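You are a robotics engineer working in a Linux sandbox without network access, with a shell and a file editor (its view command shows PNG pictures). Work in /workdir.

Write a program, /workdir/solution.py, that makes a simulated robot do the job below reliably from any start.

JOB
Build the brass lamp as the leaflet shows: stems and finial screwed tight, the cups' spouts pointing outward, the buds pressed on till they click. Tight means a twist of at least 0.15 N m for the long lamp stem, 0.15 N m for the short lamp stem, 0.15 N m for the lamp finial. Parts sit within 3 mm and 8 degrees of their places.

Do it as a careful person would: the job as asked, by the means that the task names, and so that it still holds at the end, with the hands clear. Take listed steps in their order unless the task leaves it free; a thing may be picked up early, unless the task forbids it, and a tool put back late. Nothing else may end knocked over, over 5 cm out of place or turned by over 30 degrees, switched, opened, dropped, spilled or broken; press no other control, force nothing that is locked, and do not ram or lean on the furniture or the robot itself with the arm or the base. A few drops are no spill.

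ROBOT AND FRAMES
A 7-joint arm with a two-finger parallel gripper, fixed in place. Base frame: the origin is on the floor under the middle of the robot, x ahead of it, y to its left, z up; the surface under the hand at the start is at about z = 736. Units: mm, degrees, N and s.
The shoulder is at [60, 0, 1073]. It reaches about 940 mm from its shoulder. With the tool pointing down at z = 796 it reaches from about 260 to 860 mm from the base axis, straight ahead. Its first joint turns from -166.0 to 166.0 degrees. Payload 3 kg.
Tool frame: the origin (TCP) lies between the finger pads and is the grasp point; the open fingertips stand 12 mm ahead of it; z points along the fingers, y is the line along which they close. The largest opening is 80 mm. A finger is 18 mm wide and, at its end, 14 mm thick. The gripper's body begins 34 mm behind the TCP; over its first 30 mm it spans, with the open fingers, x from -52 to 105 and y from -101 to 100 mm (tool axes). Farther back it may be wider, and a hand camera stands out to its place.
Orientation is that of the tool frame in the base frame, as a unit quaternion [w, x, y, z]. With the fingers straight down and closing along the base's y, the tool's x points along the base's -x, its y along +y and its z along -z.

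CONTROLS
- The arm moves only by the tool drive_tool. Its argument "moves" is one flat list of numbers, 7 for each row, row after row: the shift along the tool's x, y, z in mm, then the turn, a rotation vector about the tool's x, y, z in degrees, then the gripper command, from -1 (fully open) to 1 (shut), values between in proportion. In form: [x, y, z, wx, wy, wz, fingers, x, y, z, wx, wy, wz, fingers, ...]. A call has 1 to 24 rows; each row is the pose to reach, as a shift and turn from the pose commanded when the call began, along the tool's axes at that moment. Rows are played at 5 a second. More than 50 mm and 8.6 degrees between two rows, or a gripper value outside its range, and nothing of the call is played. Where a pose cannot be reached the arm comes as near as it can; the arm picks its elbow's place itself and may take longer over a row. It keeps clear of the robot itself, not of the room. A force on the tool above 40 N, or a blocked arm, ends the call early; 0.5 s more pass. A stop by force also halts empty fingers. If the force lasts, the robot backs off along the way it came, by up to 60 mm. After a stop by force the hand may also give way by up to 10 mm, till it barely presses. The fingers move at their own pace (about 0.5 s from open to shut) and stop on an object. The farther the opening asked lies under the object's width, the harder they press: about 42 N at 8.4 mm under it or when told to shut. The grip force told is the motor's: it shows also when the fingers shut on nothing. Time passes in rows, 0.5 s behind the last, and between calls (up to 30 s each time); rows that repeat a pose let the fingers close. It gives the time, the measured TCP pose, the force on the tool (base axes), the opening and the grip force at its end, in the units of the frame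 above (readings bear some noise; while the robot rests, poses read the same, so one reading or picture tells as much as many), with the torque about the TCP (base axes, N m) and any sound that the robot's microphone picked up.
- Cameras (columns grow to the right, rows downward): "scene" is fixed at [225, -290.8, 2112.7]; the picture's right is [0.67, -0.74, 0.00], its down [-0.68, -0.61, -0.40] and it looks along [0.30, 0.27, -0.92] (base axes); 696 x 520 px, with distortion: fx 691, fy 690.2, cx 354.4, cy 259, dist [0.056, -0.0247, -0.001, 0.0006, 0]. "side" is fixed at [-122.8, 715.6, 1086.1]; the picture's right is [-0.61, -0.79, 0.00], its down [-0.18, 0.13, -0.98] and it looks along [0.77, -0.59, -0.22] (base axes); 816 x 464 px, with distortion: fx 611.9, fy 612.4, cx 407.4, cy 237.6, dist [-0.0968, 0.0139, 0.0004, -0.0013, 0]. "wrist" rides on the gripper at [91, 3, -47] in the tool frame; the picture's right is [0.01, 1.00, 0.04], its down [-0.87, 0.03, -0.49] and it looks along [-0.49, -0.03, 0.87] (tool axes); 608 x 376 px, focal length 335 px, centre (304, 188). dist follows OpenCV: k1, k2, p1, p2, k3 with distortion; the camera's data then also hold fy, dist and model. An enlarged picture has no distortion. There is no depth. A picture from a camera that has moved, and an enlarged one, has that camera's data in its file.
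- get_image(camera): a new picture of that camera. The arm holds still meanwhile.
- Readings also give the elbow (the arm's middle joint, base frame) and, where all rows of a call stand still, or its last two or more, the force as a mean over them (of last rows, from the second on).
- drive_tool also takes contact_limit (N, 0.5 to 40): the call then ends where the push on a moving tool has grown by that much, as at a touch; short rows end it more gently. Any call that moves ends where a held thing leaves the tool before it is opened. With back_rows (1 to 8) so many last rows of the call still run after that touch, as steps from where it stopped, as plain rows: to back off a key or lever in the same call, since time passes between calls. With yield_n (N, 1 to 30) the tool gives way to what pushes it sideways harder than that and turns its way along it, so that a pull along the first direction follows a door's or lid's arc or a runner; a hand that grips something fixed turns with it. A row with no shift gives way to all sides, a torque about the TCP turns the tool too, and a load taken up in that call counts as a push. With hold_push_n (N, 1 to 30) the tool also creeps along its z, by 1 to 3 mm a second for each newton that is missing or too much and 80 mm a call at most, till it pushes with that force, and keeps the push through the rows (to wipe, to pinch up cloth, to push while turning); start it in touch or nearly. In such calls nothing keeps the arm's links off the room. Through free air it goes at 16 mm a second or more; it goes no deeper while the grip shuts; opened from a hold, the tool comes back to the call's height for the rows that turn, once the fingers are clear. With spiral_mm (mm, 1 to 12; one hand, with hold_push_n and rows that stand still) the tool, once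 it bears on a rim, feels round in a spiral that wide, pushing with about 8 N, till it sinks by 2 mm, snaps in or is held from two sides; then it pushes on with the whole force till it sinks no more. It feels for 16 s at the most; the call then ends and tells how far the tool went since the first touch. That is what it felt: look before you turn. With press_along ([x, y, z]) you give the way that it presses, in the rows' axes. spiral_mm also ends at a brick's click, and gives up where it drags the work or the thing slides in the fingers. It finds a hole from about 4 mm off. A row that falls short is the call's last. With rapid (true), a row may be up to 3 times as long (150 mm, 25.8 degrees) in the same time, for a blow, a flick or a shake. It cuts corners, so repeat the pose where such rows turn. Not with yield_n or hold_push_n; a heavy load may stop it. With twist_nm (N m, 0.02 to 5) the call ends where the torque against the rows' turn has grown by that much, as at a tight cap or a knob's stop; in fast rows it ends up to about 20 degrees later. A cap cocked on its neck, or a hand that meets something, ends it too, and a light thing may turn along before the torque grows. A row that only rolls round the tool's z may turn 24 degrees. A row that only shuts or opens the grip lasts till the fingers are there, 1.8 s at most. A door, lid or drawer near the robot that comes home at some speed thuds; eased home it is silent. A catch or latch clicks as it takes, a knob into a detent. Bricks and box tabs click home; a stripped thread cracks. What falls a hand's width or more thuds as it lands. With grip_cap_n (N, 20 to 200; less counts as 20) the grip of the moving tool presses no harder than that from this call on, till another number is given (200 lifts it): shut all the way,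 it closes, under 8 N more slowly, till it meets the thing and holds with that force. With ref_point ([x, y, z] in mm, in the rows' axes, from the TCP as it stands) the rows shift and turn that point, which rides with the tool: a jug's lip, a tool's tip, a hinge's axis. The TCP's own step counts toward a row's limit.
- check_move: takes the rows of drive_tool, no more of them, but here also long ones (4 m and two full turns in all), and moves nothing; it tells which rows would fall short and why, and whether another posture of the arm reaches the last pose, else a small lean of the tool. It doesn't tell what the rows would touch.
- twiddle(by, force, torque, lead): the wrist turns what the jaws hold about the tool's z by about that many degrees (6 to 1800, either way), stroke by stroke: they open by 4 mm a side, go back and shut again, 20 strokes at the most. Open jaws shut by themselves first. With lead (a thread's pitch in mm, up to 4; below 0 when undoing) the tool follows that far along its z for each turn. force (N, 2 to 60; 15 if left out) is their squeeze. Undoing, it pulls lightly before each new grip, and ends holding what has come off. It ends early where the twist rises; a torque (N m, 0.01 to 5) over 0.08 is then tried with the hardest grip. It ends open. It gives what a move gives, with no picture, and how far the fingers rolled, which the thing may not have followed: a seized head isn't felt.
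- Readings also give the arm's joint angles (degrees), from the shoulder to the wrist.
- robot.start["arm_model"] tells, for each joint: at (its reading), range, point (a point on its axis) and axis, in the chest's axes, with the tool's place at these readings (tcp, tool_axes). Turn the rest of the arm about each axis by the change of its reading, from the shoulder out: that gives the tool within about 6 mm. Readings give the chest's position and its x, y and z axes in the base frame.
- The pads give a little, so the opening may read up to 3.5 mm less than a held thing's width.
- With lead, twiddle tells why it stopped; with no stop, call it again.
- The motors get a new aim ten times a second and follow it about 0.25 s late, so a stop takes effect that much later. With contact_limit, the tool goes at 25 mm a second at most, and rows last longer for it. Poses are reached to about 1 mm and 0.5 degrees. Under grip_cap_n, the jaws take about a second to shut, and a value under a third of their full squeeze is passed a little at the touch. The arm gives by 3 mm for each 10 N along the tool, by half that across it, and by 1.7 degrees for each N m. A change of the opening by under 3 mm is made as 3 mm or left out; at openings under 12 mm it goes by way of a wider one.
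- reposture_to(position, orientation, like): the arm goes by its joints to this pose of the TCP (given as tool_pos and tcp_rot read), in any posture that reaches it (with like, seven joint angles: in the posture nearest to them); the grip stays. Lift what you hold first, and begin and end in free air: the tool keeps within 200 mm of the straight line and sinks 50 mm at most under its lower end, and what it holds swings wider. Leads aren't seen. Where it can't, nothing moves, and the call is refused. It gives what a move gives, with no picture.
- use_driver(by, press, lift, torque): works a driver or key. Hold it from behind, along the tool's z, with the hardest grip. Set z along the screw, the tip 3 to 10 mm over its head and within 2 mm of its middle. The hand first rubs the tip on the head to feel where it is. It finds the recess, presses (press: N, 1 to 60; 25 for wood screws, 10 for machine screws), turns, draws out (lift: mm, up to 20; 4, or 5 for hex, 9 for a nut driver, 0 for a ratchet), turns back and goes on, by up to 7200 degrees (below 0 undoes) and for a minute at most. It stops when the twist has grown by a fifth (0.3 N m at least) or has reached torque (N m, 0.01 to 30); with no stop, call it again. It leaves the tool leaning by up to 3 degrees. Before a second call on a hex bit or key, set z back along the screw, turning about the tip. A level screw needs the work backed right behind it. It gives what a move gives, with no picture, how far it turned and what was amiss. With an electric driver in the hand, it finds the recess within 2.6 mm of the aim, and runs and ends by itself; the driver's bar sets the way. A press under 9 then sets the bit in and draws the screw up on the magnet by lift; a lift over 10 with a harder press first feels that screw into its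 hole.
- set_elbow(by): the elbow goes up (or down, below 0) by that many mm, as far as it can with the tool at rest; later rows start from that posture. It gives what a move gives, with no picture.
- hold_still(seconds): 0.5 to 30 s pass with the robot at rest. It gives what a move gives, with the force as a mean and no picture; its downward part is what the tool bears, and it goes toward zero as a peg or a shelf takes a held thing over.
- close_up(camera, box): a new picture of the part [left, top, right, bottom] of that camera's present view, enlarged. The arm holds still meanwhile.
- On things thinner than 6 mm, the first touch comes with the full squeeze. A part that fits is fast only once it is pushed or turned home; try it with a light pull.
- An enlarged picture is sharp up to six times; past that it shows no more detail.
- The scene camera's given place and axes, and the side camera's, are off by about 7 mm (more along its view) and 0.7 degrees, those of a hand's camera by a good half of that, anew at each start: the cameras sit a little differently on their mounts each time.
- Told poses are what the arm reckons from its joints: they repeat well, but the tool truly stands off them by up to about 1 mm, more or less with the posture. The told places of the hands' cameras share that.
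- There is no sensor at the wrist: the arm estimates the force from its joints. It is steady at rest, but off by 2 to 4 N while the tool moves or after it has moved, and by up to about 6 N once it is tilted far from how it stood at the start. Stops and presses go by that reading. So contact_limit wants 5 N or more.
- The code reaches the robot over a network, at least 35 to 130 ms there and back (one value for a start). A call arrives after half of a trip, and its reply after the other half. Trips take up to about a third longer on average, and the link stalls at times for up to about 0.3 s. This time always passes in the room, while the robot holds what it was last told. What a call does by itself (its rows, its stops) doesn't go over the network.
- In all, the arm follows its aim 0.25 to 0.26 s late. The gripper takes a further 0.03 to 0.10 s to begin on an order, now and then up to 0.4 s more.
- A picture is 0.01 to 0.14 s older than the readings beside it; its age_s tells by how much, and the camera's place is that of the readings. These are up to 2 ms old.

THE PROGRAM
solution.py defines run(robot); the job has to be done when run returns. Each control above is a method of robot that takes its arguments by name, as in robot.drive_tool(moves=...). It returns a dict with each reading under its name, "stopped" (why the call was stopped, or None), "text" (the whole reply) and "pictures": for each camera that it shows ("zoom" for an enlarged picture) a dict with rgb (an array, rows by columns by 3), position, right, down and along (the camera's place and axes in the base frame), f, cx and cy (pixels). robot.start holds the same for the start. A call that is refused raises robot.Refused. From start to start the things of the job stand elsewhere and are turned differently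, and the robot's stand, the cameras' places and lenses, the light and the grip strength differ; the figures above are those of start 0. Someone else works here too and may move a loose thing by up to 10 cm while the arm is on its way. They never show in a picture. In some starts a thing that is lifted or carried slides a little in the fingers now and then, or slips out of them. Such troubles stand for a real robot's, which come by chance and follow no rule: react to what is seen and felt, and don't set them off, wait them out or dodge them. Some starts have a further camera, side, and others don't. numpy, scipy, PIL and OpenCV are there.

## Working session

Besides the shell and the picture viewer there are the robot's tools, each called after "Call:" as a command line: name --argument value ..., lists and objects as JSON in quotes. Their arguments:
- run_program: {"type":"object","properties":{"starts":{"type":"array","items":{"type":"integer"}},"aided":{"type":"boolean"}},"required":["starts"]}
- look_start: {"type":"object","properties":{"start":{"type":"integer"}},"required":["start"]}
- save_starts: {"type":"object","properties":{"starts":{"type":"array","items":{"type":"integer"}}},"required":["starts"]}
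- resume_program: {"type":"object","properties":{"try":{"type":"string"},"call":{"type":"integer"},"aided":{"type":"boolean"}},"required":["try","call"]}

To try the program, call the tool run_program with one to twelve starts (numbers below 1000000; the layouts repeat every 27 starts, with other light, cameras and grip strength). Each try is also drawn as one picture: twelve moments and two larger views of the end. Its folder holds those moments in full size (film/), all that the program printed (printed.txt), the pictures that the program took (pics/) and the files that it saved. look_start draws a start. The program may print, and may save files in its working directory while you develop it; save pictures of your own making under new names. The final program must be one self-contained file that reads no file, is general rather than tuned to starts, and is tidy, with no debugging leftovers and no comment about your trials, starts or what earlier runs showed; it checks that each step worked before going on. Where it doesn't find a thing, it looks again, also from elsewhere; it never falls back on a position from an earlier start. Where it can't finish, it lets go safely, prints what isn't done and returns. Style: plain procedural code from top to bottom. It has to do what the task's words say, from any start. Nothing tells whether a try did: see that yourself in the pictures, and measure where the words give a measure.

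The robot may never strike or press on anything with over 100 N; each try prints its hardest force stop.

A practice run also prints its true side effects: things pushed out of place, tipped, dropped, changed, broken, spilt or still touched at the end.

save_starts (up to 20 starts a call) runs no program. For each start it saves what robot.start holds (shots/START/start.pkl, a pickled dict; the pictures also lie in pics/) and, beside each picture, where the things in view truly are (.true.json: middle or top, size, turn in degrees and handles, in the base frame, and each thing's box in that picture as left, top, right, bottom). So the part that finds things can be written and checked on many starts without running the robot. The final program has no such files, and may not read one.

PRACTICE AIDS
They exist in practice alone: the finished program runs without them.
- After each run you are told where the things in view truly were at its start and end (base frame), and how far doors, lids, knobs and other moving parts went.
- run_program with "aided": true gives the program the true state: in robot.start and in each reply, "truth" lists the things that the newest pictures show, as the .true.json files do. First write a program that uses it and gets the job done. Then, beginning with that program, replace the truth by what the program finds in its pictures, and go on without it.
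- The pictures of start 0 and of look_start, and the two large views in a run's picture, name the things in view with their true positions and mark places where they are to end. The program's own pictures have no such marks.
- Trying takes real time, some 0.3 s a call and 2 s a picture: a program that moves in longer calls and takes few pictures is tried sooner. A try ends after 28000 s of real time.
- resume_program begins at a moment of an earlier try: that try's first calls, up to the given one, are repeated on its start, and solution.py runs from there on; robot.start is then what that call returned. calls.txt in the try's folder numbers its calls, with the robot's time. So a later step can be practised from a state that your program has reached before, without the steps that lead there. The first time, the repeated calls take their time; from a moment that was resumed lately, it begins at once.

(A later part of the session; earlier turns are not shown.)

Call:
run_program --starts '[157,172,163,169,166,171,158,162]'

```text
start 157: the program ran to its end; ended at 2011 s after 1132 calls; force stops 0; side effects: none; picture: runs/032_start157/film.png
truly, at the start (base frame, mm): lamp foot middle [598.0, 397.0, 773.0], turned 124.0 degrees; round drip dish middle [788.0, 299.0, 756.0], turned 122.0 degrees; five-armed lamp branch middle [463.0, 690.0, 763.0], turned -51.0 degrees; five-lipped oil bowl middle [890.0, 143.0, 756.0], turned 31.0 degrees; spouted oil cup middle [522.0, 147.0, 747.0], turned -85.0 degrees; spouted oil cup middle [700.0, 78.0, 755.0], turned -160.0 degrees; spouted oil cup middle [784.0, -6.0, 747.0], turned 52.0 degrees; spouted oil cup middle [668.0, 181.0, 755.0], turned -127.0 degrees; spouted oil cup middle [636.0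, -22.0, 747.0], turned 154.0 degrees; long lamp stem middle [513.0, 468.0, 755.0], turned -67.0 degrees; short lamp stem middle [507.0, 539.0, 784.0], turned 7.0 degrees; lamp finial middle [683.0, 505.0, 754.0], turned 68.0 degrees; lamp bud middle [601.0, 204.0, 756.0], turned 146.0 degrees; lamp bud middle [628.0, 276.0, 756.0], turned -95.0 degrees; lamp bud middle [761.0, 201.0, 759.0], turned 122.0 degrees; lamp bud middle [771.0, 102.0, 756.0], turned -108.0 degrees
truly, at the end (base frame, mm): lamp foot middle [524.0, 396.0, 773.0], turned 123.0 degrees; round drip dish middle [524.0, 397.0, 788.0], turned 156.0 degrees; five-armed lamp branch middle [530.0, 393.0, 870.0], turned -118.0 degrees; five-lipped oil bowl middle [524.0, 395.0, 928.0], turned -111.0 degrees; spouted oil cup middle [593.0, 360.0, 873.0], turned -27.0 degrees; spouted oil cup middle [512.0, 320.0, 873.0], turned -100.0 degrees; spouted oil cup middle [490.0, 465.0, 873.0], turned 116.0 degrees; spouted oil cup middle [448.0, 385.0, 873.0], turned -171.0 degrees; spouted oil cup middle [579.0, 451.0, 873.0], turned 44.0 degrees; long lamp stem middle [524.0, 396.0, 841.0], turned 64.0 degrees; short lamp stem middle [524.0, 396.0, 911.0], turned -100.0 degrees; lamp finial middle [683.0, 505.0, 754.0], turned 68.0 degrees; lamp bud middle [512.0, 325.0, 888.0], turned -81.0 degrees; lamp bud middle [492.0, 461.0, 888.0], turned 119.0 degrees; lamp bud middle [453.0, 386.0, 888.0], turned -3.0 degrees; lamp bud middle [588.0, 363.0, 888.0], turned -41.0 degrees
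Trying again: the hand couldn't get at the finial
Trying again: the hand couldn't get at the finial
Trying again: the hand couldn't get at the finial
Trying again: the hand couldn't get at the finial
Trying again: the hand couldn't get at the finial
Trying again: the hand couldn't get at the finial
Trying again: the hand couldn't get at the finial
Trying again: the hand couldn't get at the finial
Trying again: the hand couldn't get at the finial
Trying again: the hand couldn't get at the finial
Trying again: the hand couldn't get at the finial
Trying again: the hand couldn't get at the finial
Not done: a finial isn't mounted

start 172: the program ran to its end; ended at 1847 s after 1000 calls; force stops 0; side effects: none; picture: runs/032_start172/film.png
truly, at the start (base frame, mm): lamp foot middle [690.0, -19.0, 782.0], turned 88.0 degrees; round drip dish middle [754.0, -214.0, 764.0], turned 87.0 degrees; five-armed lamp branch middle [713.0, 318.0, 771.0], turned 2.0 degrees; five-lipped oil bowl middle [786.0, -429.0, 764.0], turned -82.0 degrees; spouted oil cup middle [489.0, -253.0, 756.0], turned -31.0 degrees; spouted oil cup middle [608.0, -385.0, 764.0], turned 54.0 degrees; spouted oil cup middle [571.0, -463.0, 756.0], turned -27.0 degrees; spouted oil cup middle [604.0, -194.0, 764.0], turned -52.0 degrees; spouted oil cup middle [336.0, -278.0, 756.0], turned -137.0 degrees; long lamp stem middle [545.0, 154.0, 772.0], turned 72.0 degrees; short lamp stem middle [622.0, 142.0, 793.0], turned 174.0 degrees; lamp finial middle [772.0, 113.0, 770.0], turned 27.0 degrees; lamp bud middle [711.0, -345.0, 764.0], turned 122.0 degrees; lamp bud middle [639.0, -266.0, 764.0], turned 47.0 degrees; lamp bud middle [546.0, -172.0, 764.0], turned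 92.0 degrees; lamp bud middle [544.0, -136.0, 764.0], turned 114.0 degrees
truly, at the end (base frame, mm): lamp foot middle [621.0, 20.0, 782.0], turned 87.0 degrees; round drip dish middle [621.0, 20.0, 796.0], turned 132.0 degrees; five-armed lamp branch middle [628.0, 21.0, 878.0], turned -83.0 degrees; five-lipped oil bowl middle [621.0, 21.0, 936.0], turned 132.0 degrees; spouted oil cup middle [636.0, 96.0, 882.0], turned 80.0 degrees; spouted oil cup middle [564.0, -32.0, 882.0], turned -138.0 degrees; spouted oil cup middle [698.0, 30.0, 882.0], turned 7.0 degrees; spouted oil cup middle [553.0, 59.0, 882.0], turned 151.0 degrees; spouted oil cup middle [653.0, -50.0, 882.0], turned -66.0 degrees; long lamp stem middle [621.0, 20.0, 849.0], turned 166.0 degrees; short lamp stem middle [621.0, 20.0, 919.0], turned -177.0 degrees; lamp finial middle [621.0, 20.0, 972.0], turned -105.0 degrees; lamp bud middle [568.0, -28.0, 896.0], turned -12.0 degrees; lamp bud middle [651.0, -45.0, 896.0], turned 98.0 degrees; lamp bud middle [635.0, 91.0, 896.0], turned 70.0 degrees; lamp bud middle [692.0, 29.0, 896.0], turned 17.0 degrees
Trying again: the dish left the fingers
Trying again: the bud left the fingers
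The lamp is built.

start 163: the program ran to its end; ended at 1611 s after 759 calls; force stops 0; side effects: none; picture: runs/032_start163/film.png
truly, at the start (base frame, mm): lamp foot middle [601.0, 64.0, 778.0], turned -68.0 degrees; round drip dish middle [773.0, -84.0, 760.0], turned 106.0 degrees; five-armed lamp branch middle [565.0, 337.0, 767.0], turned 158.0 degrees; five-lipped oil bowl middle [830.0, -277.0, 761.0], turned 108.0 degrees; spouted oil cup middle [538.0, -145.0, 760.0], turned -79.0 degrees; spouted oil cup middle [491.0, -244.0, 752.0], turned 49.0 degrees; spouted oil cup middle [506.0, -347.0, 752.0], turned 74.0 degrees; spouted oil cup middle [620.0, -151.0, 760.0], turned -100.0 degrees; spouted oil cup middle [709.0, -374.0, 752.0], turned -9.0 degrees; long lamp stem middle [507.0, 188.0, 768.0], turned 90.0 degrees; short lamp stem middle [607.0, 235.0, 789.0], turned 114.0 degrees; lamp finial middle [764.0, 82.0, 758.0], turned 55.0 degrees; lamp bud middle [690.0, -278.0, 760.0], turned -23.0 degrees; lamp bud middle [585.0, -38.0, 752.0], turned 26.0 degrees; lamp bud middle [720.0, -171.0, 763.0], turned 106.0 degrees; lamp bud middle [733.0, -219.0, 763.0], turned 106.0 degrees
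truly, at the end (base frame, mm): lamp foot middle [546.0, 47.0, 778.0], turned -70.0 degrees; round drip dish middle [547.0, 48.0, 792.0], turned 76.0 degrees; five-armed lamp branch middle [540.0, 51.0, 874.0], turned 60.0 degrees; five-lipped oil bowl middle [546.0, 47.0, 933.0], turned -14.0 degrees; spouted oil cup middle [577.0, -23.0, 878.0], turned -65.0 degrees; spouted oil cup middle [562.0, 123.0, 878.0], turned 77.0 degrees; spouted oil cup middle [489.0, -4.0, 878.0], turned -137.0 degrees; spouted oil cup middle [480.0, 86.0, 878.0], turned 150.0 degrees; spouted oil cup middle [623.0, 56.0, 878.0], turned 5.0 degrees; long lamp stem middle [546.0, 47.0, 845.0], turned -169.0 degrees; short lamp stem middle [546.0, 47.0, 916.0], turned -49.0 degrees; lamp finial middle [546.0, 47.0, 968.0], turned 83.0 degrees; lamp bud middle [576.0, -18.0, 892.0], turned 99.0 degrees; lamp bud middle [561.0, 118.0, 892.0], turned -13.0 degrees; lamp bud middle [484.0, 84.0, 892.0], turned -19.0 degrees; lamp bud middle [493.0, -1.0, 892.0], turned 122.0 degrees
The lamp is built.

start 169: the program ran to its end; ended at 1737 s after 912 calls; force stops 0; side effects: none; picture: runs/032_start169/film.png
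truly, at the start (base frame, mm): lamp foot middle [595.0, 57.0, 768.0], turned 8.0 degrees; round drip dish middle [800.0, -107.0, 751.0], turned 97.0 degrees; five-armed lamp branch middle [602.0, 449.0, 758.0], turned 89.0 degrees; five-lipped oil bowl middle [870.0, -299.0, 751.0], turned 21.0 degrees; spouted oil cup middle [548.0, -134.0, 747.0], turned -72.0 degrees; spouted oil cup middle [570.0, -367.0, 742.0], turned 31.0 degrees; spouted oil cup middle [570.0, -253.0, 750.0], turned -155.0 degrees; spouted oil cup middle [667.0, -130.0, 750.0], turned -106.0 degrees; spouted oil cup middle [669.0, -382.0, 742.0], turned -126.0 degrees; long lamp stem middle [528.0, 196.0, 758.0], turned 174.0 degrees; short lamp stem middle [635.0, 251.0, 779.0], turned 101.0 degrees; lamp finial middle [674.0, 219.0, 757.0], turned -22.0 degrees; lamp bud middle [722.0, -85.0, 754.0], turned 97.0 degrees; lamp bud middle [608.0, -65.0, 751.0], turned 84.0 degrees; lamp bud middle [531.0, -84.0, 742.0], turned -77.0 degrees; lamp bud middle [740.0, -234.0, 754.0], turned 97.0 degrees
truly, at the end (base frame, mm): lamp foot middle [546.0, 61.0, 768.0], turned 8.0 degrees; round drip dish middle [545.0, 61.0, 783.0], turned 146.0 degrees; five-armed lamp branch middle [546.0, 67.0, 865.0], turned -2.0 degrees; five-lipped oil bowl middle [545.0, 61.0, 923.0], turned -145.0 degrees; spouted oil cup middle [620.0, 81.0, 868.0], turned 16.0 degrees; spouted oil cup middle [549.0, 138.0, 868.0], turned 87.0 degrees; spouted oil cup middle [498.0, 0.0, 868.0], turned -128.0 degrees; spouted oil cup middle [474.0, 88.0, 868.0], turned 160.0 degrees; spouted oil cup middle [588.0, -4.0, 868.0], turned -56.0 degrees; long lamp stem middle [546.0, 61.0, 836.0], turned 9.0 degrees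; short lamp stem middle [546.0, 61.0, 906.0], turned -27.0 degrees; lamp finial middle [546.0, 61.0, 958.0], turned -101.0 degrees; lamp bud middle [478.0, 86.0, 883.0], turned -10.0 degrees; lamp bud middle [585.0, 1.0, 883.0], turned -74.0 degrees; lamp bud middle [549.0, 132.0, 883.0], turned 168.0 degrees; lamp bud middle [501.0, 4.0, 883.0], turned 166.0 degrees
Trying again: the dish left the fingers
Trying again: the cup left the fingers
The lamp is built.

start 166: the program ran to its end; ended at 1687 s after 839 calls; force stops 0; side effects: none; picture: runs/032_start166/film.png
truly, at the start (base frame, mm): lamp foot middle [470.0, 503.0, 782.0], turned 127.0 degrees; round drip dish middle [710.0, 450.0, 765.0], turned 131.0 degrees; five-armed lamp branch middle [304.0, 794.0, 772.0], turned 72.0 degrees; five-lipped oil bowl middle [822.0, 325.0, 765.0], turned -5.0 degrees; spouted oil cup middle [445.0, 250.0, 756.0], turned 126.0 degrees; spouted oil cup middle [565.0, 174.0, 756.0], turned -76.0 degrees; spouted oil cup middle [781.0, 159.0, 756.0], turned -19.0 degrees; spouted oil cup middle [587.0, 297.0, 764.0], turned -21.0 degrees; spouted oil cup middle [656.0, 237.0, 764.0], turned -30.0 degrees; long lamp stem middle [293.0, 587.0, 772.0], turned 43.0 degrees; short lamp stem middle [328.0, 655.0, 793.0], turned 88.0 degrees; lamp finial middle [524.0, 615.0, 763.0], turned 175.0 degrees; lamp bud middle [633.0, 426.0, 768.0], turned 131.0 degrees; lamp bud middle [511.0, 372.0, 765.0], turned 80.0 degrees; lamp bud middle [645.0, 352.0, 765.0], turned 49.0 degrees; lamp bud middle [756.0, 256.0, 765.0], turned -111.0 degrees
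truly, at the end (base frame, mm): lamp foot middle [323.0, 437.0, 782.0], turned 125.0 degrees; round drip dish middle [323.0, 438.0, 797.0], turned 89.0 degrees; five-armed lamp branch middle [329.0, 436.0, 879.0], turned -101.0 degrees; five-lipped oil bowl middle [322.0, 437.0, 937.0], turned -103.0 degrees; spouted oil cup middle [269.0, 493.0, 882.0], turned 134.0 degrees; spouted oil cup middle [360.0, 505.0, 882.0], turned 60.0 degrees; spouted oil cup middle [398.0, 423.0, 882.0], turned -11.0 degrees; spouted oil cup middle [331.0, 361.0, 882.0], turned -83.0 degrees; spouted oil cup middle [253.0, 405.0, 882.0], turned -154.0 degrees; long lamp stem middle [323.0, 437.0, 850.0], turned 27.0 degrees; short lamp stem middle [323.0, 437.0, 920.0], turned -39.0 degrees; lamp finial middle [323.0, 437.0, 973.0], turned 123.0 degrees; lamp bud middle [257.0, 407.0, 897.0], turned 14.0 degrees; lamp bud middle [357.0, 500.0, 897.0], turned -81.0 degrees; lamp bud middle [393.0, 423.0, 897.0], turned -180.0 degrees; lamp bud middle [273.0, 490.0, 897.0], turned 126.0 degrees
Trying again: the bud isn't where it was
The lamp is built.

start 171: the program ran to its end; ended at 1838 s after 1002 calls; force stops 0; side effects: none; picture: runs/032_start171/film.png
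truly, at the start (base frame, mm): lamp foot middle [494.0, 315.0, 776.0], turned -90.0 degrees; round drip dish middle [765.0, 297.0, 758.0], turned 126.0 degrees; five-armed lamp branch middle [412.0, 693.0, 766.0], turned -98.0 degrees; five-lipped oil bowl middle [917.0, 161.0, 759.0], turned 167.0 degrees; spouted oil cup middle [655.0, 159.0, 758.0], turned 118.0 degrees; spouted oil cup middle [712.0, 62.0, 758.0], turned -144.0 degrees; spouted oil cup middle [695.0, -19.0, 755.0], turned -6.0 degrees; spouted oil cup middle [558.0, 173.0, 758.0], turned 86.0 degrees; spouted oil cup middle [782.0, 4.0, 750.0], turned -4.0 degrees; long lamp stem middle [437.0, 440.0, 758.0], turned 94.0 degrees; short lamp stem middle [427.0, 541.0, 763.0], turned -19.0 degrees; lamp finial middle [574.0, 645.0, 764.0], turned 171.0 degrees; lamp bud middle [633.0, 260.0, 758.0], turned 153.0 degrees; lamp bud middle [837.0, 133.0, 758.0], turned 94.0 degrees; lamp bud middle [744.0, 197.0, 761.0], turned 126.0 degrees; lamp bud middle [781.0, 115.0, 758.0], turned 133.0 degrees
truly, at the end (base frame, mm): lamp foot middle [509.0, 411.0, 776.0], turned -91.0 degrees; round drip dish middle [508.0, 411.0, 790.0], turned 135.0 degrees; five-armed lamp branch middle [508.0, 405.0, 873.0], turned 173.0 degrees; five-lipped oil bowl middle [509.0, 411.0, 931.0], turned 29.0 degrees; spouted oil cup middle [499.0, 335.0, 876.0], turned -97.0 degrees; spouted oil cup middle [433.0, 398.0, 876.0], turned -169.0 degrees; spouted oil cup middle [472.0, 479.0, 876.0], turned 119.0 degrees; spouted oil cup middle [562.0, 468.0, 876.0], turned 46.0 degrees; spouted oil cup middle [579.0, 379.0, 876.0], turned -24.0 degrees; long lamp stem middle [509.0, 411.0, 843.0], turned -178.0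 degrees; short lamp stem middle [509.0, 411.0, 914.0], turned -86.0 degrees; lamp finial middle [509.0, 411.0, 966.0], turned 103.0 degrees; lamp bud middle [574.0, 381.0, 891.0], turned -42.0 degrees; lamp bud middle [500.0, 340.0, 891.0], turned 94.0 degrees; lamp bud middle [438.0, 398.0, 891.0], turned 8.0 degrees; lamp bud middle [474.0, 475.0, 891.0], turned 114.0 degrees
Trying again: the hand couldn't get at the cup
Trying again: the fingers missed the bud
The lamp is built.

start 158: the program ran to its end; ended at 1531 s after 770 calls; force stops 0; side effects: none; picture: runs/032_start158/film.png
truly, at the start (base frame, mm): lamp foot middle [496.0, 443.0, 782.0], turned 153.0 degrees; round drip dish middle [741.0, 342.0, 765.0], turned 130.0 degrees; five-armed lamp branch middle [333.0, 713.0, 772.0], turned -21.0 degrees; five-lipped oil bowl middle [852.0, 223.0, 765.0], turned -76.0 degrees; spouted oil cup middle [553.0, 230.0, 764.0], turned 24.0 degrees; spouted oil cup middle [561.0, 91.0, 756.0], turned 160.0 degrees; spouted oil cup middle [673.0, 95.0, 764.0], turned -4.0 degrees; spouted oil cup middle [639.0, 170.0, 764.0], turned -41.0 degrees; spouted oil cup middle [757.0, 101.0, 764.0], turned -50.0 degrees; long lamp stem middle [305.0, 503.0, 772.0], turned -137.0 degrees; short lamp stem middle [379.0, 528.0, 793.0], turned -128.0 degrees; lamp finial middle [531.0, 614.0, 771.0], turned -11.0 degrees; lamp bud middle [663.0, 317.0, 768.0], turned 130.0 degrees; lamp bud middle [653.0, 247.0, 765.0], turned 39.0 degrees; lamp bud middle [751.0, 172.0, 765.0], turned -145.0 degrees; lamp bud middle [760.0, 203.0, 768.0], turned 130.0 degrees
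truly, at the end (base frame, mm): lamp foot middle [424.0, 400.0, 782.0], turned 157.0 degrees; round drip dish middle [423.0, 400.0, 797.0], turned 162.0 degrees; five-armed lamp branch middle [430.0, 397.0, 879.0], turned -111.0 degrees; five-lipped oil bowl middle [423.0, 399.0, 937.0], turned 177.0 degrees; spouted oil cup middle [381.0, 464.0, 882.0], turned 123.0 degrees; spouted oil cup middle [420.0, 323.0, 882.0], turned -93.0 degrees; spouted oil cup middle [471.0, 460.0, 882.0], turned 52.0 degrees; spouted oil cup middle [496.0, 372.0, 882.0], turned -20.0 degrees; spouted oil cup middle [349.0, 379.0, 882.0], turned -165.0 degrees; long lamp stem middle [424.0, 400.0, 850.0], turned 8.0 degrees; short lamp stem middle [424.0, 400.0, 920.0], turned -95.0 degrees; lamp finial middle [424.0, 400.0, 972.0], turned -70.0 degrees; lamp bud middle [354.0, 381.0, 897.0], turned 18.0 degrees; lamp bud middle [468.0, 456.0, 897.0], turned -120.0 degrees; lamp bud middle [384.0, 460.0, 897.0], turned 121.0 degrees; lamp bud middle [420.0, 328.0, 897.0], turned 163.0 degrees
The lamp is built.

start 162: the program ran to its end; ended at 2070 s after 992 calls; force stops 0; side effects: none; picture: runs/032_start162/film.png
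truly, at the start (base frame, mm): lamp foot middle [645.0, 102.0, 766.0], turned 162.0 degrees; round drip dish middle [790.0, -85.0, 748.0], turned 96.0 degrees; five-armed lamp branch middle [628.0, 424.0, 756.0], turned -18.0 degrees; five-lipped oil bowl middle [803.0, -220.0, 749.0], turned 96.0 degrees; spouted oil cup middle [496.0, -113.0, 740.0], turned 113.0 degrees; spouted oil cup middle [467.0, -192.0, 740.0], turned -87.0 degrees; spouted oil cup middle [538.0, -301.0, 740.0], turned 34.0 degrees; spouted oil cup middle [647.0, -66.0, 748.0], turned -82.0 degrees; spouted oil cup middle [652.0, -237.0, 748.0], turned -28.0 degrees; long lamp stem middle [543.0, 286.0, 756.0], turned -133.0 degrees; short lamp stem middle [599.0, 241.0, 777.0], turned 49.0 degrees; lamp finial middle [774.0, 283.0, 755.0], turned 43.0 degrees; lamp bud middle [672.0, -14.0, 740.0], turned -14.0 degrees; lamp bud middle [717.0, -111.0, 751.0], turned 96.0 degrees; lamp bud middle [863.0, -279.0, 748.0], turned -111.0 degrees; lamp bud middle [736.0, -298.0, 748.0], turned -46.0 degrees
truly, at the end (base frame, mm): lamp foot middle [552.0, 137.0, 766.0], turned 150.0 degrees; round drip dish middle [552.0, 137.0, 780.0], turned 93.0 degrees; five-armed lamp branch middle [557.0, 132.0, 863.0], turned -142.0 degrees; five-lipped oil bowl middle [553.0, 138.0, 921.0], turned 75.0 degrees; spouted oil cup middle [509.0, 73.0, 866.0], turned -124.0 degrees; spouted oil cup middle [600.0, 76.0, 866.0], turned -51.0 degrees; spouted oil cup middle [550.0, 214.0, 866.0], turned 92.0 degrees; spouted oil cup middle [478.0, 159.0, 866.0], turned 163.0 degrees; spouted oil cup middle [625.0, 164.0, 866.0], turned 21.0 degrees; long lamp stem middle [552.0, 137.0, 833.0], turned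 -27.0 degrees; short lamp stem middle [552.0, 137.0, 904.0], turned 84.0 degrees; lamp finial middle [552.0, 137.0, 956.0], turned -52.0 degrees; lamp bud middle [620.0, 162.0, 881.0], turned 9.0 degrees; lamp bud middle [512.0, 78.0, 881.0], turned 176.0 degrees; lamp bud middle [550.0, 209.0, 881.0], turned -92.0 degrees; lamp bud middle [597.0, 80.0, 881.0], turned -39.0 degrees
Trying again: the hand couldn't get at the bud
Trying again: the hand couldn't get at the bud
Trying again: a move was cut short: stopped in row 9: the held thing left the tool; the commanded pose is now the measured one
Trying again: the finial left the fingers
The lamp is built.
```

```bash
cd /workdir && python3 dev/build.py && wc solution.py && grep -n '#D' solution.py | head; awk 'length>120' solution.py | wc -l; ls runs | tail -5; ls runs/* -d | tail -3; cat dev/build.py
```

```text
 1949 11327 87508 solution.py
0
032_start163
032_start166
032_start169
032_start171
032_start172
runs/032_start169
runs/032_start171
runs/032_start172
"""build.py [extra.py ...] [--state runs/X/state_N.pkl]"""
import sys,glob,re
a=sys.argv[1:]; state=None
if '--state' in a: i=a.index('--state'); state=a[i+1]; a=a[:i]+a[i+2:]
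t=''.join(open(f).read() for f in sorted(glob.glob('/workdir/src/*.py')))
if a:
    if state: t+=f"\nSTATE={open(state,'rb').read()!r}\nCALL0={re.findall(r'state_(\d+)',state)[0]}\n"
    t+=open('/workdir/dev/devlib.py').read()+''.join(open('/workdir/dev/'+f).read() for f in a)
    t=re.sub(r'^(\s*)#D ',r'\1',t,flags=re.M)
else:
    t=re.sub(r'^\s*#D .*\n','',t,flags=re.M)
compile(t,'solution.py','exec'); open('/workdir/solution.py','w').write(t)
```

```bash
cd /workdir && sed -n 1,520p solution.py
```

```text
"""Builds the brass lamp of the leaflet with one arm and its hand camera.

Lengths are in mm. A pose is a position and a rotation matrix in the base frame.
A part's own frame has its origin in the middle of its underside and z along its axis.
"""
from contextlib import suppress
from functools import cache
from itertools import compress, product

import cv2
import numpy as np
from scipy.ndimage import distance_transform_edt
from scipy.sparse.csgraph import connected_components
from scipy.spatial.transform import Rotation

UP = np.array([0.0, 0.0, 1.0])
MAT_HEIGHT = 8
PIN_CIRCLE = 72.0

STEPS = ["dish", "long stem", "branch", "short stem"] + 5 * ["cup"] + 5 * ["bud"] + ["bowl", "finial"]
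# How many turns each thread takes, and how far a turn draws a part down.
THREADS = {"long stem": 4, "short stem": 4, "finial": 6}
LEAD = 1.25
# By how many degrees the finial drags the bowl along as it comes tight.
BOWL_DRAG = 7
FLAT = ("dish", "branch", "bowl")
# Heights over the table: of each part's seat, and of the tip of the stud or pin that it goes on.
SEATS = {"dish": (40, 66), "long stem": (55, 66), "branch": (115, 146), "short stem": (135, 146),
         "cup": (125.8, 145.3), "bud": (136.8, 145.3), "bowl": (180, 207), "finial": (196, 207)}
# The turn after which a part looks the same again; the others are round.
PERIODS = {"branch": 72, "bowl": 72, "cup": 360}
# The tilts at which a part may rest, beside standing upright.
LYING = {"long stem": (90,), "short stem": (90,), "finial": (90,), "bud": (90, 122), "cup": (90, 180)}
# How many attempts may pass without a part being mounted; a mishap counts as three.
PATIENCE = 36

# What is known of the robot and the table at present.
S = {}


# ---------------------------------------------------------------- geometry

def unit(v):
    return v / np.linalg.norm(v, axis=-1, keepdims=True)


def turn(axes, degrees):
    return Rotation.from_euler(axes, degrees, degrees=True).as_matrix()


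def heading(v):
    return np.degrees(np.arctan2(v[..., 1], v[..., 0]))


def toward(degrees):
    return turn("z", degrees)[:, 0]


def wrap(degrees, period=360.0):
    return (degrees + period / 2) % period - period / 2


def apart(a, b):
    """The distance between points, as seen from above."""
    return np.linalg.norm((a - b)[..., :2], axis=-1)


def thinned(points, spacing):
    """Those of the points that keep a distance from all that were kept before them."""
    kept = []
    for point in points:
        if not kept or apart(np.array(kept), point).min() > spacing:
            kept.append(point)
    return kept


def angle_between(A, B):
    return np.degrees(Rotation.from_matrix(np.swapaxes(A, -1, -2) @ B).magnitude())


def tilt_of(R):
    return np.degrees(np.arccos(np.clip(R[2, 2], -1, 1)))


def tipping(R, tilt):
    """The least turn that brings a frame's z to a tilt."""
    return Rotation.from_rotvec((tilt - tilt_of(R)) * toward(heading(R[:, 2]) + 90), degrees=True).as_matrix()


def hand_down(yaw, lean=0.0):
    """Fingers down and the camera side toward yaw; a positive lean raises the camera side."""
    return turn("ZXY", [yaw, 180, lean])


def between(start, end, share):
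    spin = Rotation.from_matrix(start[1].T @ end[1]).as_rotvec()
    return start[0] + share * (end[0] - start[0]), start[1] @ Rotation.from_rotvec(share * spin).as_matrix()


def placed(points, p, R):
    """Points of a frame as they lie with that frame at one pose, or at each of many."""
    return points @ np.swapaxes(R, -1, -2) + p[..., None, :]


def box(xs, ys, zs):
    return np.array([[x, y, z] for z in zs for y in ys for x in xs], float)


def disc(radius):
    return cv2.getStructuringElement(cv2.MORPH_ELLIPSE, (2 * radius + 1, 2 * radius + 1))


def ring(radius, z, count=40, x=0.0):
    a = np.arange(count) * 2 * np.pi / count
    return np.column_stack([x + radius * np.cos(a), radius * np.sin(a), np.full(count, float(z))])


def lathe(*profiles, count=40, x=0.0):
    """Convex pieces of a turned shape, each from a profile of (radius, height) pairs."""
    return [np.vstack([ring(r, z, count, x) for r, z in profile]) for profile in profiles]


def five_fold(pieces):
    return [piece @ turn("z", 72 * k).T for k in range(5) for piece in pieces]


def make_shapes():
    """The outer shape of each kind of part, as convex pieces."""
    socket = lathe([(13.9, 0), (13.9, 2.8), (10.9, 6)], [(10.9, 6), (10.9, 14.2), (8, 16.7)])
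    a = np.radians(np.arange(-36, 37, 4))
    r = 37.8 + 2.9 * np.cos(5 * a) + 0.9 * np.cos(10 * a) - 0.2 * np.cos(15 * a)
    lip = np.vstack([np.column_stack([r * np.cos(a), r * np.sin(a), np.full(len(a), 8.7)]), ring(11, 0, 10)])
    spout = np.array([[x, side * y, z] for x, y in ((17, 8.1), (30.8, 1.1)) for side in (1, -1) for z in (11.2, 14)])
    arm = lathe([(6.6, 0), (6.6, 9.4)], [(11.4, 9.4), (11.4, 10.8)], [(2.9, 10.8), (2.9, 28.8), (1.6, 30.3)],
                count=24, x=PIN_CIRCLE)
    bends = [ring(2.9, x, 8)[:, ::-1] + z * UP for x, z in ((11, 3.6), (28.7, 3.6), (41.2, 9.8), (53, 3.6), (66, 3.6))]
    arm += [np.vstack(pair) for pair in zip(bends, bends[1:])]
    return {
        "foot": lathe([(66.8, 2.5), (67.4, 5.7), (61, 7)], [(61, 7), (59, 13.5), (48, 18.5), (23, 26)],
                      [(23, 26), (16, 33)], [(16, 33.5), (18.5, 36.5), (8, 40)], [(3.7, 40), (3.7, 65), (2.7, 66)],
                      count=72),
        "dish": lathe([(11, 0), (44.45, 6)], [(11, 0), (11, 15)], count=64),
        "long stem": socket + lathe([(8.5, 17), (14.8, 22.3), (14.8, 35.8), (8, 47)], [(8, 47), (8, 51)],
                                    [(8, 51), (12.85, 55), (12.85, 60.2)], [(3.75, 60), (3.75, 90.1), (2.75, 91.1)]),
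        "branch": lathe([(12.1, 0.3), (12.1, 20)]) + five_fold(arm),
        "short stem": socket + lathe([(7.8, 16.8), (11.8, 22.3), (11.8, 32.2), (7.8, 36.8)],
                                     [(7.8, 36.8), (11.95, 41.7), (11.95, 45.2)], [(3.8, 45), (3.8, 71), (2.8, 72)]),
        "cup": lathe([(12, 0), (19.93, 6.8), (19.93, 14.4)]) + [spout],
        "bud": lathe([(6.75, 0), (7.4, 12.8), (2, 21.1)]),
        "bowl": five_fold([lip]) + lathe([(11, 0), (11, 16)]),
        "finial": socket + lathe([(7.9, 16.1), (13.3, 22.1), (13.3, 30.7), (5, 39.2)],
                                 [(5, 39.2), (6.9, 43.1), (0.8, 55.4)]),
    }


SHAPES = make_shapes()


def moved(part, p, R):
    """A part that is given in a frame, as it lies with that frame at a pose."""
    return dict(part, p=p + R @ part["p"], R=R @ part["R"])


def on_lamp(place):
    return moved(place, S["lamp"]["p"], S["lamp"]["R"])


def in_hand():
    return moved(S["held"], S["p"], S["R"])


def pieces_of(part):
    return [placed(piece, part["p"], part["R"]) for piece in SHAPES[part["kind"]]]


def points_of(part):
    return np.vstack(pieces_of(part))


def middle_of(part):
    return part["p"] + part["R"][:, 2] * np.vstack(SHAPES[part["kind"]])[:, 2].max() / 2


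# ---------------------------------------------------------------- the arm's model

def learn_arm(start):
    model = start["arm_model"]
    arm = {key: np.array(model[key], float) for key in ("at", "range", "point", "axis", "tcp")}
    arm["axis"] = unit(arm["axis"])
    arm["tool"] = Rotation.from_matrix(np.array(model["tool_axes"]).T).as_matrix()
    arm["chest"] = np.array(start["chest position"], float)
    S["arm"] = arm
    S["shoulder"] = arm["chest"] + arm["point"][0]


def bearing(p):
    return heading(p[..., :2] - S["shoulder"][:2])


def reach_of(p):
    return apart(p, S["shoulder"])


def table_point(azimuth, reach):
    return np.append(S["shoulder"][:2], S["table"]) + reach * toward(azimuth)


def forward(q):
    """Tool poses, joint places and joint axes for rows of joint angles."""
    arm = S["arm"]
    R = np.tile(np.eye(3), (len(q), 1, 1))
    t = np.tile(arm["chest"], (len(q), 1))
    places, axes = [], []
    for j in range(7):
        places.append(R @ arm["point"][j] + t)
        axes.append(R @ arm["axis"][j])
        R = R @ Rotation.from_rotvec(np.outer(q[:, j] - arm["at"][j], arm["axis"][j]), degrees=True).as_matrix()
        t = places[-1] - R @ arm["point"][j]
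    return R @ arm["tcp"] + t, R @ arm["tool"], np.stack(places, 1), np.stack(axes, 1)


def inverse(P, R, near=None):
    """Elbow-up joint angles for tool poses, and whether each is reached with the joints off their stops."""
    P, R = np.reshape(P, (-1, 3)), np.reshape(R, (-1, 3, 3))
    low = np.maximum(S["arm"]["range"][:, 0] + [8, 8, 8, 27, 8, 8, 16], [-360, -360, -25, -360, -100, -360, -360])
    high = np.minimum(S["arm"]["range"][:, 1] - [8, 8, 8, 10, 8, 8, 16], [360, 360, 25, 360, 100, 360, 360])
    q = np.tile([0.0, 30, 0, 100, 0, 45, 0], (len(P), 1))
    q[:, 0] = heading(P - 207 * R[:, :, 2] - S["shoulder"])
    yaw = np.degrees(np.arctan2(R[:, 1, 0] + R[:, 0, 1], R[:, 0, 0] - R[:, 1, 1]))
    middle = (low[6] + high[6]) / 2
    q[:, 6] = middle + wrap(q[:, 0] - yaw + 180 - middle)
    if near is not None:
        q[:] = near
    for _ in range(40):
        q = np.clip(q, low, high)
        p, r, places, axes = forward(q)
        error = np.hstack([(P - p) / 300, Rotation.from_matrix(R @ r.transpose(0, 2, 1)).as_rotvec()])
        if np.abs(error).max() < 2e-4:
            break
        Jt = np.concatenate([np.cross(axes, p[:, None] - places) / 300, axes], 2)
        step = (Jt @ np.linalg.solve(Jt.transpose(0, 2, 1) @ Jt + 2e-3 * np.eye(6), error[..., None]))[..., 0]
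        q = q + np.degrees(step) / np.maximum(1, np.abs(step).max(1, keepdims=True) / 0.3)
    return np.clip(q, low, high), np.linalg.norm(error, axis=1) < 2e-3


def finger_blocks(opening, shut_to=None):
    """The fingers in the tool frame, with the room they sweep as they shut to a width."""
    h = opening / 2
    inner = h if shut_to is None else shut_to / 2
    one = [box((-9, 9), (inner, h + 14), (12, -7)),
           np.vstack([box((-9, 9), (inner + 7, h + 14), (-5,)), box((-11, 11), (inner + 12, h + 26), (-20,))]),
           box((-11, 11), (inner + 12, h + 26), (-20, -34))]
    return one + [block * [1, -1, 1] for block in one]


def skin(blocks, spacing):
    """Points all over the faces of some eight-cornered blocks."""
    points = []
    for block in blocks:
        corners = block.reshape(2, 2, 2, 3)
        shares = [np.linspace(0, 1, int(np.linalg.norm(np.diff(corners, axis=k), axis=-1).max() / spacing) + 2)
                  for k in range(3)]
        grid = np.einsum("ai,bj,ck,abcd->ijkd", *[np.array([1 - s, s]) for s in shares], corners)
        outside = np.ones(grid.shape[:3], bool)
        outside[1:-1, 1:-1, 1:-1] = False
        points.append(grid[outside])
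    return np.vstack(points)


# The gripper's body, its plug, the camera and the camera's bracket, in the tool frame.
HAND = skin([np.vstack([box((-22, 22), (-102, 102), (-34,)), box((-32, 32), (-102, 102), (-98,))]),
             box((-53, -29), (-22, 22), (-45, -81)),
             np.array([[x, y, z] for y in (-14, 17) for x, z in ((75, -64), (98, -47), (89, -82), (112, -67))], float),
             np.vstack([box((30,), (-10, 13), (-90, -105)), box((80,), (-10, 13), (-66, -80))])], 10)


def wrist_points(q):
    """Points on the underside of the wrist and the forearm, for rows of joint angles."""
    p, R, places, axes = forward(q)
    centres = [p - back * R[:, :, 2] for back in (145, 200, 245)]
    centres += [places[:, 5] - back * axes[:, 4] + aside * axes[:, 5]
                for back, aside in ((0, 0), (0, 80), (90, 20), (90, 70), (180, 0), (180, 45), (270, 0))]
    ball = np.vstack([ring(52, 0, 12), ring(44, -30, 12), ring(24, -52, 7), [[0, 0, -57]]])
    return (np.stack(centres, 1)[:, :, None] + ball).reshape(len(q), -1, 3)


# ---------------------------------------------------------------- the map of heights over the table

CELL = 1.5
GRID = 1400
WALL = 255
CROWN = 112
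PEG_TOP = 19
LEEWAY = 175


def cells(points):
    return (points[..., :2] - S["shoulder"][:2]) / CELL + GRID / 2


def at_cells(grid, points):
    index = np.clip(cells(points) + 0.5, 0, GRID - 1).astype(np.int32)
    return grid[index[..., 1], index[..., 0]]


def cell_places(mask):
    flat = (np.argwhere(mask)[:, ::-1] - GRID / 2) * CELL + S["shoulder"][:2]
    return np.column_stack([flat, np.full(len(flat), S["table"])])


def blank():
    return np.zeros((GRID, GRID), np.uint8)


def distance_to(mask):
    return CELL * cv2.distanceTransform((mask == 0).astype(np.uint8), cv2.DIST_L2, 5)


def stamped(pieces):
    """A map that holds, under each convex piece, the height of its top."""
    heights = blank()
    for piece in sorted(pieces, key=lambda piece: piece[:, 2].max()):
        top = int(np.clip(np.ceil(piece[:, 2].max() - S["table"]), 1, WALL))
        cv2.fillConvexPoly(heights, cv2.convexHull(np.round(cells(piece)).astype(np.int32)), top)
    return heights


def draw_map(without=None, finished=False):
    """Maps what the hand has to keep off. The lamp's crown has a layer of its own, as there is room beneath it."""
    pieces = [piece for part in S["parts"] if part is not without for piece in pieces_of(part)]
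    crown = []
    if S["lamp"] and S["lamp"] is not without:
        lamp = pieces_of(S["lamp"])
        if finished:
            lamp += [S["lamp"]["p"] + piece for piece in lathe([(45, 55)], [(15, 0), (15, 207)], [(104, 158)])]
        for piece in lamp:
            (crown if piece[:, 2].min() > S["table"] + CROWN else pieces).append(piece)
    pegs = np.minimum(cv2.dilate(S["pegs"], disc(1)), S["floor"]) * PEG_TOP
    S["map"] = {0: (np.maximum.reduce([S["floor"], pegs, S["leaflets"], stamped(pieces)]), stamped(crown))}


def headroom(points, gap, beneath=False):
    """How far each set of points stays above everything that lies within `gap` beside them."""
    if gap not in S["map"]:
        S["map"][gap] = [cv2.dilate(layer, disc(round(gap / CELL))) for layer in S["map"][0]]
    low, crown = S["map"][gap]
    z = points[..., 2] - S["table"]
    top = np.maximum(at_cells(low, points), at_cells(crown, points) * ((z > CROWN - gap) | (not beneath)))
    return np.where(top == WALL, -1, z - top).min(-1)


def set_bounds(mats):
    """Maps how far each place lies beyond where hand and wrist may go. Walls may stand just past the mats and parts."""
    table = np.vstack([mats, S["shoulder"] + ring(150, 0)])
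    things = np.vstack([table] + [part["p"] for part in S["parts"]])
    S["beyond"] = np.maximum(distance_to(stamped([things])) - 130, distance_to(stamped([table])) - S["leeway"])


def strays(points):
    return at_cells(S["beyond"], points).max(-1)


def hand_fits(P, R, fingers, gap=1.5, beneath=False):
    """Whether fingers and hand have room at tool poses."""
    body = placed(HAND, P, R)
    return ((headroom(placed(fingers, P, R), gap, beneath) > 0.8) & (headroom(body, 2 * gap + 4.5, beneath) > 4.5)
            & (strays(body) < 0))


def arm_fits(P, R):
    """Joint angles for tool poses, and whether the arm gets there with its wrist clear."""
    q, reached = inverse(P, R)
    wrist = wrist_points(q)
    return q, reached & (headroom(wrist, 21) > 10) & (strays(wrist) < 0)


# ---------------------------------------------------------------- moving

def note(reply):
    """Keeps the readings of a reply."""
    w, x, y, z = reply["tcp_rot"]
    S["p"] = np.array(reply["tool_pos"], float)
    S["R"] = Rotation.from_quat([x, y, z, w]).as_matrix()
    S["aim"] = (S["p"], S["R"])
    S["q"] = np.array(reply["joint angles"], float)
    S["opening"] = reply["opening"]
    S["heard"] += str(reply.get("heard") or "")
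    return reply


def play(poses, rest=0, **options):
    """Drives through the poses and stands still for `rest` more rows.

    Rows count from the commanded pose, which isn't told: S["aim"] follows it, corrected by the readings.
    """
    poses = list(poses) + [poses[-1]] * rest
    fingers = np.clip(1 - S["jaws"] / 40, -1, 1)
    for first in range(0, len(poses), 24):
        p0, R0 = S["aim"]
        rows = []
        for p, R in poses[first:first + 24]:
            rows += [*(R0.T @ (p - p0)), *Rotation.from_matrix(R0.T @ R).as_rotvec(degrees=True), fingers]
        reply = note(S["robot"].drive_tool(moves=[float(v) for v in rows], **options))
        if S["held"] and S["opening"] < 8:
            raise RuntimeError(f"the {S['held']['kind']} left the fingers")
        if reply["stopped"] and not options:
            raise RuntimeError(f"a move was cut short: {reply['stopped']}")
        if reply["stopped"] or "hold_push_n" in options:
            break
        miss = max(np.linalg.norm(S["p"] - p), 2 * angle_between(S["R"], R))
        if miss > 14:
            raise RuntimeError("the arm fell short of a pose")
        if miss < 4:
            S["aim"] = between((p, R), (S["p"], S["R"]), 0.35 if np.linalg.norm(p - p0) > 2 else 0)
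    return reply


def rows_between(start, end, step=40.0):
    count = int(max(np.linalg.norm(end[0] - start[0]) / step, angle_between(start[1], end[1]) / 7.5)) + 1
    return [between(start, end, (k + 1) / count) for k in range(count)]


def line(p, R=None, step=40.0, rest=0, **options):
    """Moves the tool straight to a pose, by at most `step` a row."""
    return play(rows_between(S["aim"], (p, S["aim"][1] if R is None else R), step), rest, **options)


def feel_to(p, R=None, step=5.0):
    """Moves straight and slowly, and tells whether a touch ended the move."""
    return bool(line(p, R, step, contact_limit=7)["stopped"])


def set_jaws(opening):
    S["jaws"] = opening
    play([S["aim"]], rest=1)


def route(p, R, z, straight):
    """Rows that go up to a height, across and down to a pose; None if that way isn't free.

    The hand turns as the joints would turn it, and goes across on their arc or else straight.
    """
    p0, R0 = S["aim"]
    first = inverse(np.append(p0[:2], max(p0[2], z)), R0, S["q"])[0]
    last = inverse(np.append(p[:2], max(p[2], z)), R)[0]
    q = np.linspace(first[0], last[0], 800)
    P, Q, places = forward(q)[:3]
    shortcut = straight * (np.linspace(places[0, 5], places[-1, 5], len(q)) - places[:, 5])
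    P += shortcut
    steps = np.maximum(np.linalg.norm(np.diff(P, axis=0), axis=1) / 45, angle_between(Q[:-1], Q[1:]) / 7.5)
    rows = np.append(0, np.cumsum(steps))
    stops = np.searchsorted(rows, np.linspace(0, rows[-1], 2 * int(rows[-1]) + 3))
    body = [HAND, skin(finger_blocks(max(S["jaws"], S["opening"])), 10)]
    if S["held"]:
        body.append(points_of(S["held"])[::3])
    body, wrist = placed(np.vstack(body), P[stops], Q[stops]), wrist_points(q[stops]) + shortcut[stops, None]
    astray = np.maximum(strays(body), strays(wrist))
    if headroom(body, 21).min() < 18 or headroom(wrist, 21).min() < 20 or astray.max() > max(astray[0], 0) + 12:
        return None
    across = [(P[i], Q[i]) for i in stops[::2]]
    return rows_between((p0, R0), across[0]) + across + across[-1:] + rows_between(across[-1], (p, R))


def rest_pose(reach=350):
    """A pose high over the table, clear of everything."""
    middle = S["bearings"].mean()
    return table_point(middle, reach) + 340 * UP, hand_down(middle + 180)


def wound_up():
    return abs(S["q"][2]) > 70 or abs(S["q"][4]) > 140 or np.abs(S["arm"]["range"].T - S["q"]).min() < 1.5


def unwind():
    """Brings the arm back into its usual posture if it has swung over or run onto a joint's stop."""
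    if wound_up():
        note(S["robot"].set_elbow(by=300))
    if not wound_up():
        return
    with suppress(RuntimeError):
        line(np.append(S["p"][:2], S["table"] + 340))
    for reach in (600, 350, 490):
        p, R = rest_pose(reach)
        quaternion, q = np.roll(Rotation.from_matrix(R).as_quat(), 1), inverse(p, R)[0][0]
        with suppress(S["robot"].Refused):
            note(S["robot"].reposture_to(position=p.tolist(), orientation=quaternion.tolist(), like=q.tolist()))
            return


def way_to(p, R):
    """The rows of the lowest free way to a pose, or None."""
    unwind()
    ways = (route(p, R, S["table"] + height, straight)
            for straight, height in product((False, True), (0, 80, 130, 190, 250, 300, 340)))
    return next(filter(None, ways), None)


def travel(p, R):
    """Goes to a pose, and keeps the elbow up."""
    poses = way_to(p, R)
    if not poses:
        raise RuntimeError("the hand finds no free way")
    play(poses)
    if abs(np.prod(np.sin(np.radians(S["q"][1:3])))) > 0.14:
        note(S["robot"].set_elbow(by=300))
        line(p, R)


# ---------------------------------------------------------------- seeing

def yellowness(rgb):
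    """High on brass, about zero on the table and negative on the mats, in light and shade alike."""
    soft = cv2.GaussianBlur(np.asarray(rgb, np.float32), (0, 0), 0.7)
    return np.log((soft[..., 1] + 4) / (soft[..., 2] + 4))


def make_view(picture):
    """A picture of the hand camera with its place and a `level` that is positive on brass."""
    tone = yellowness(picture["rgb"])
    near = cv2.dilate((tone > 0.42).astype(np.uint8), disc(7))
```

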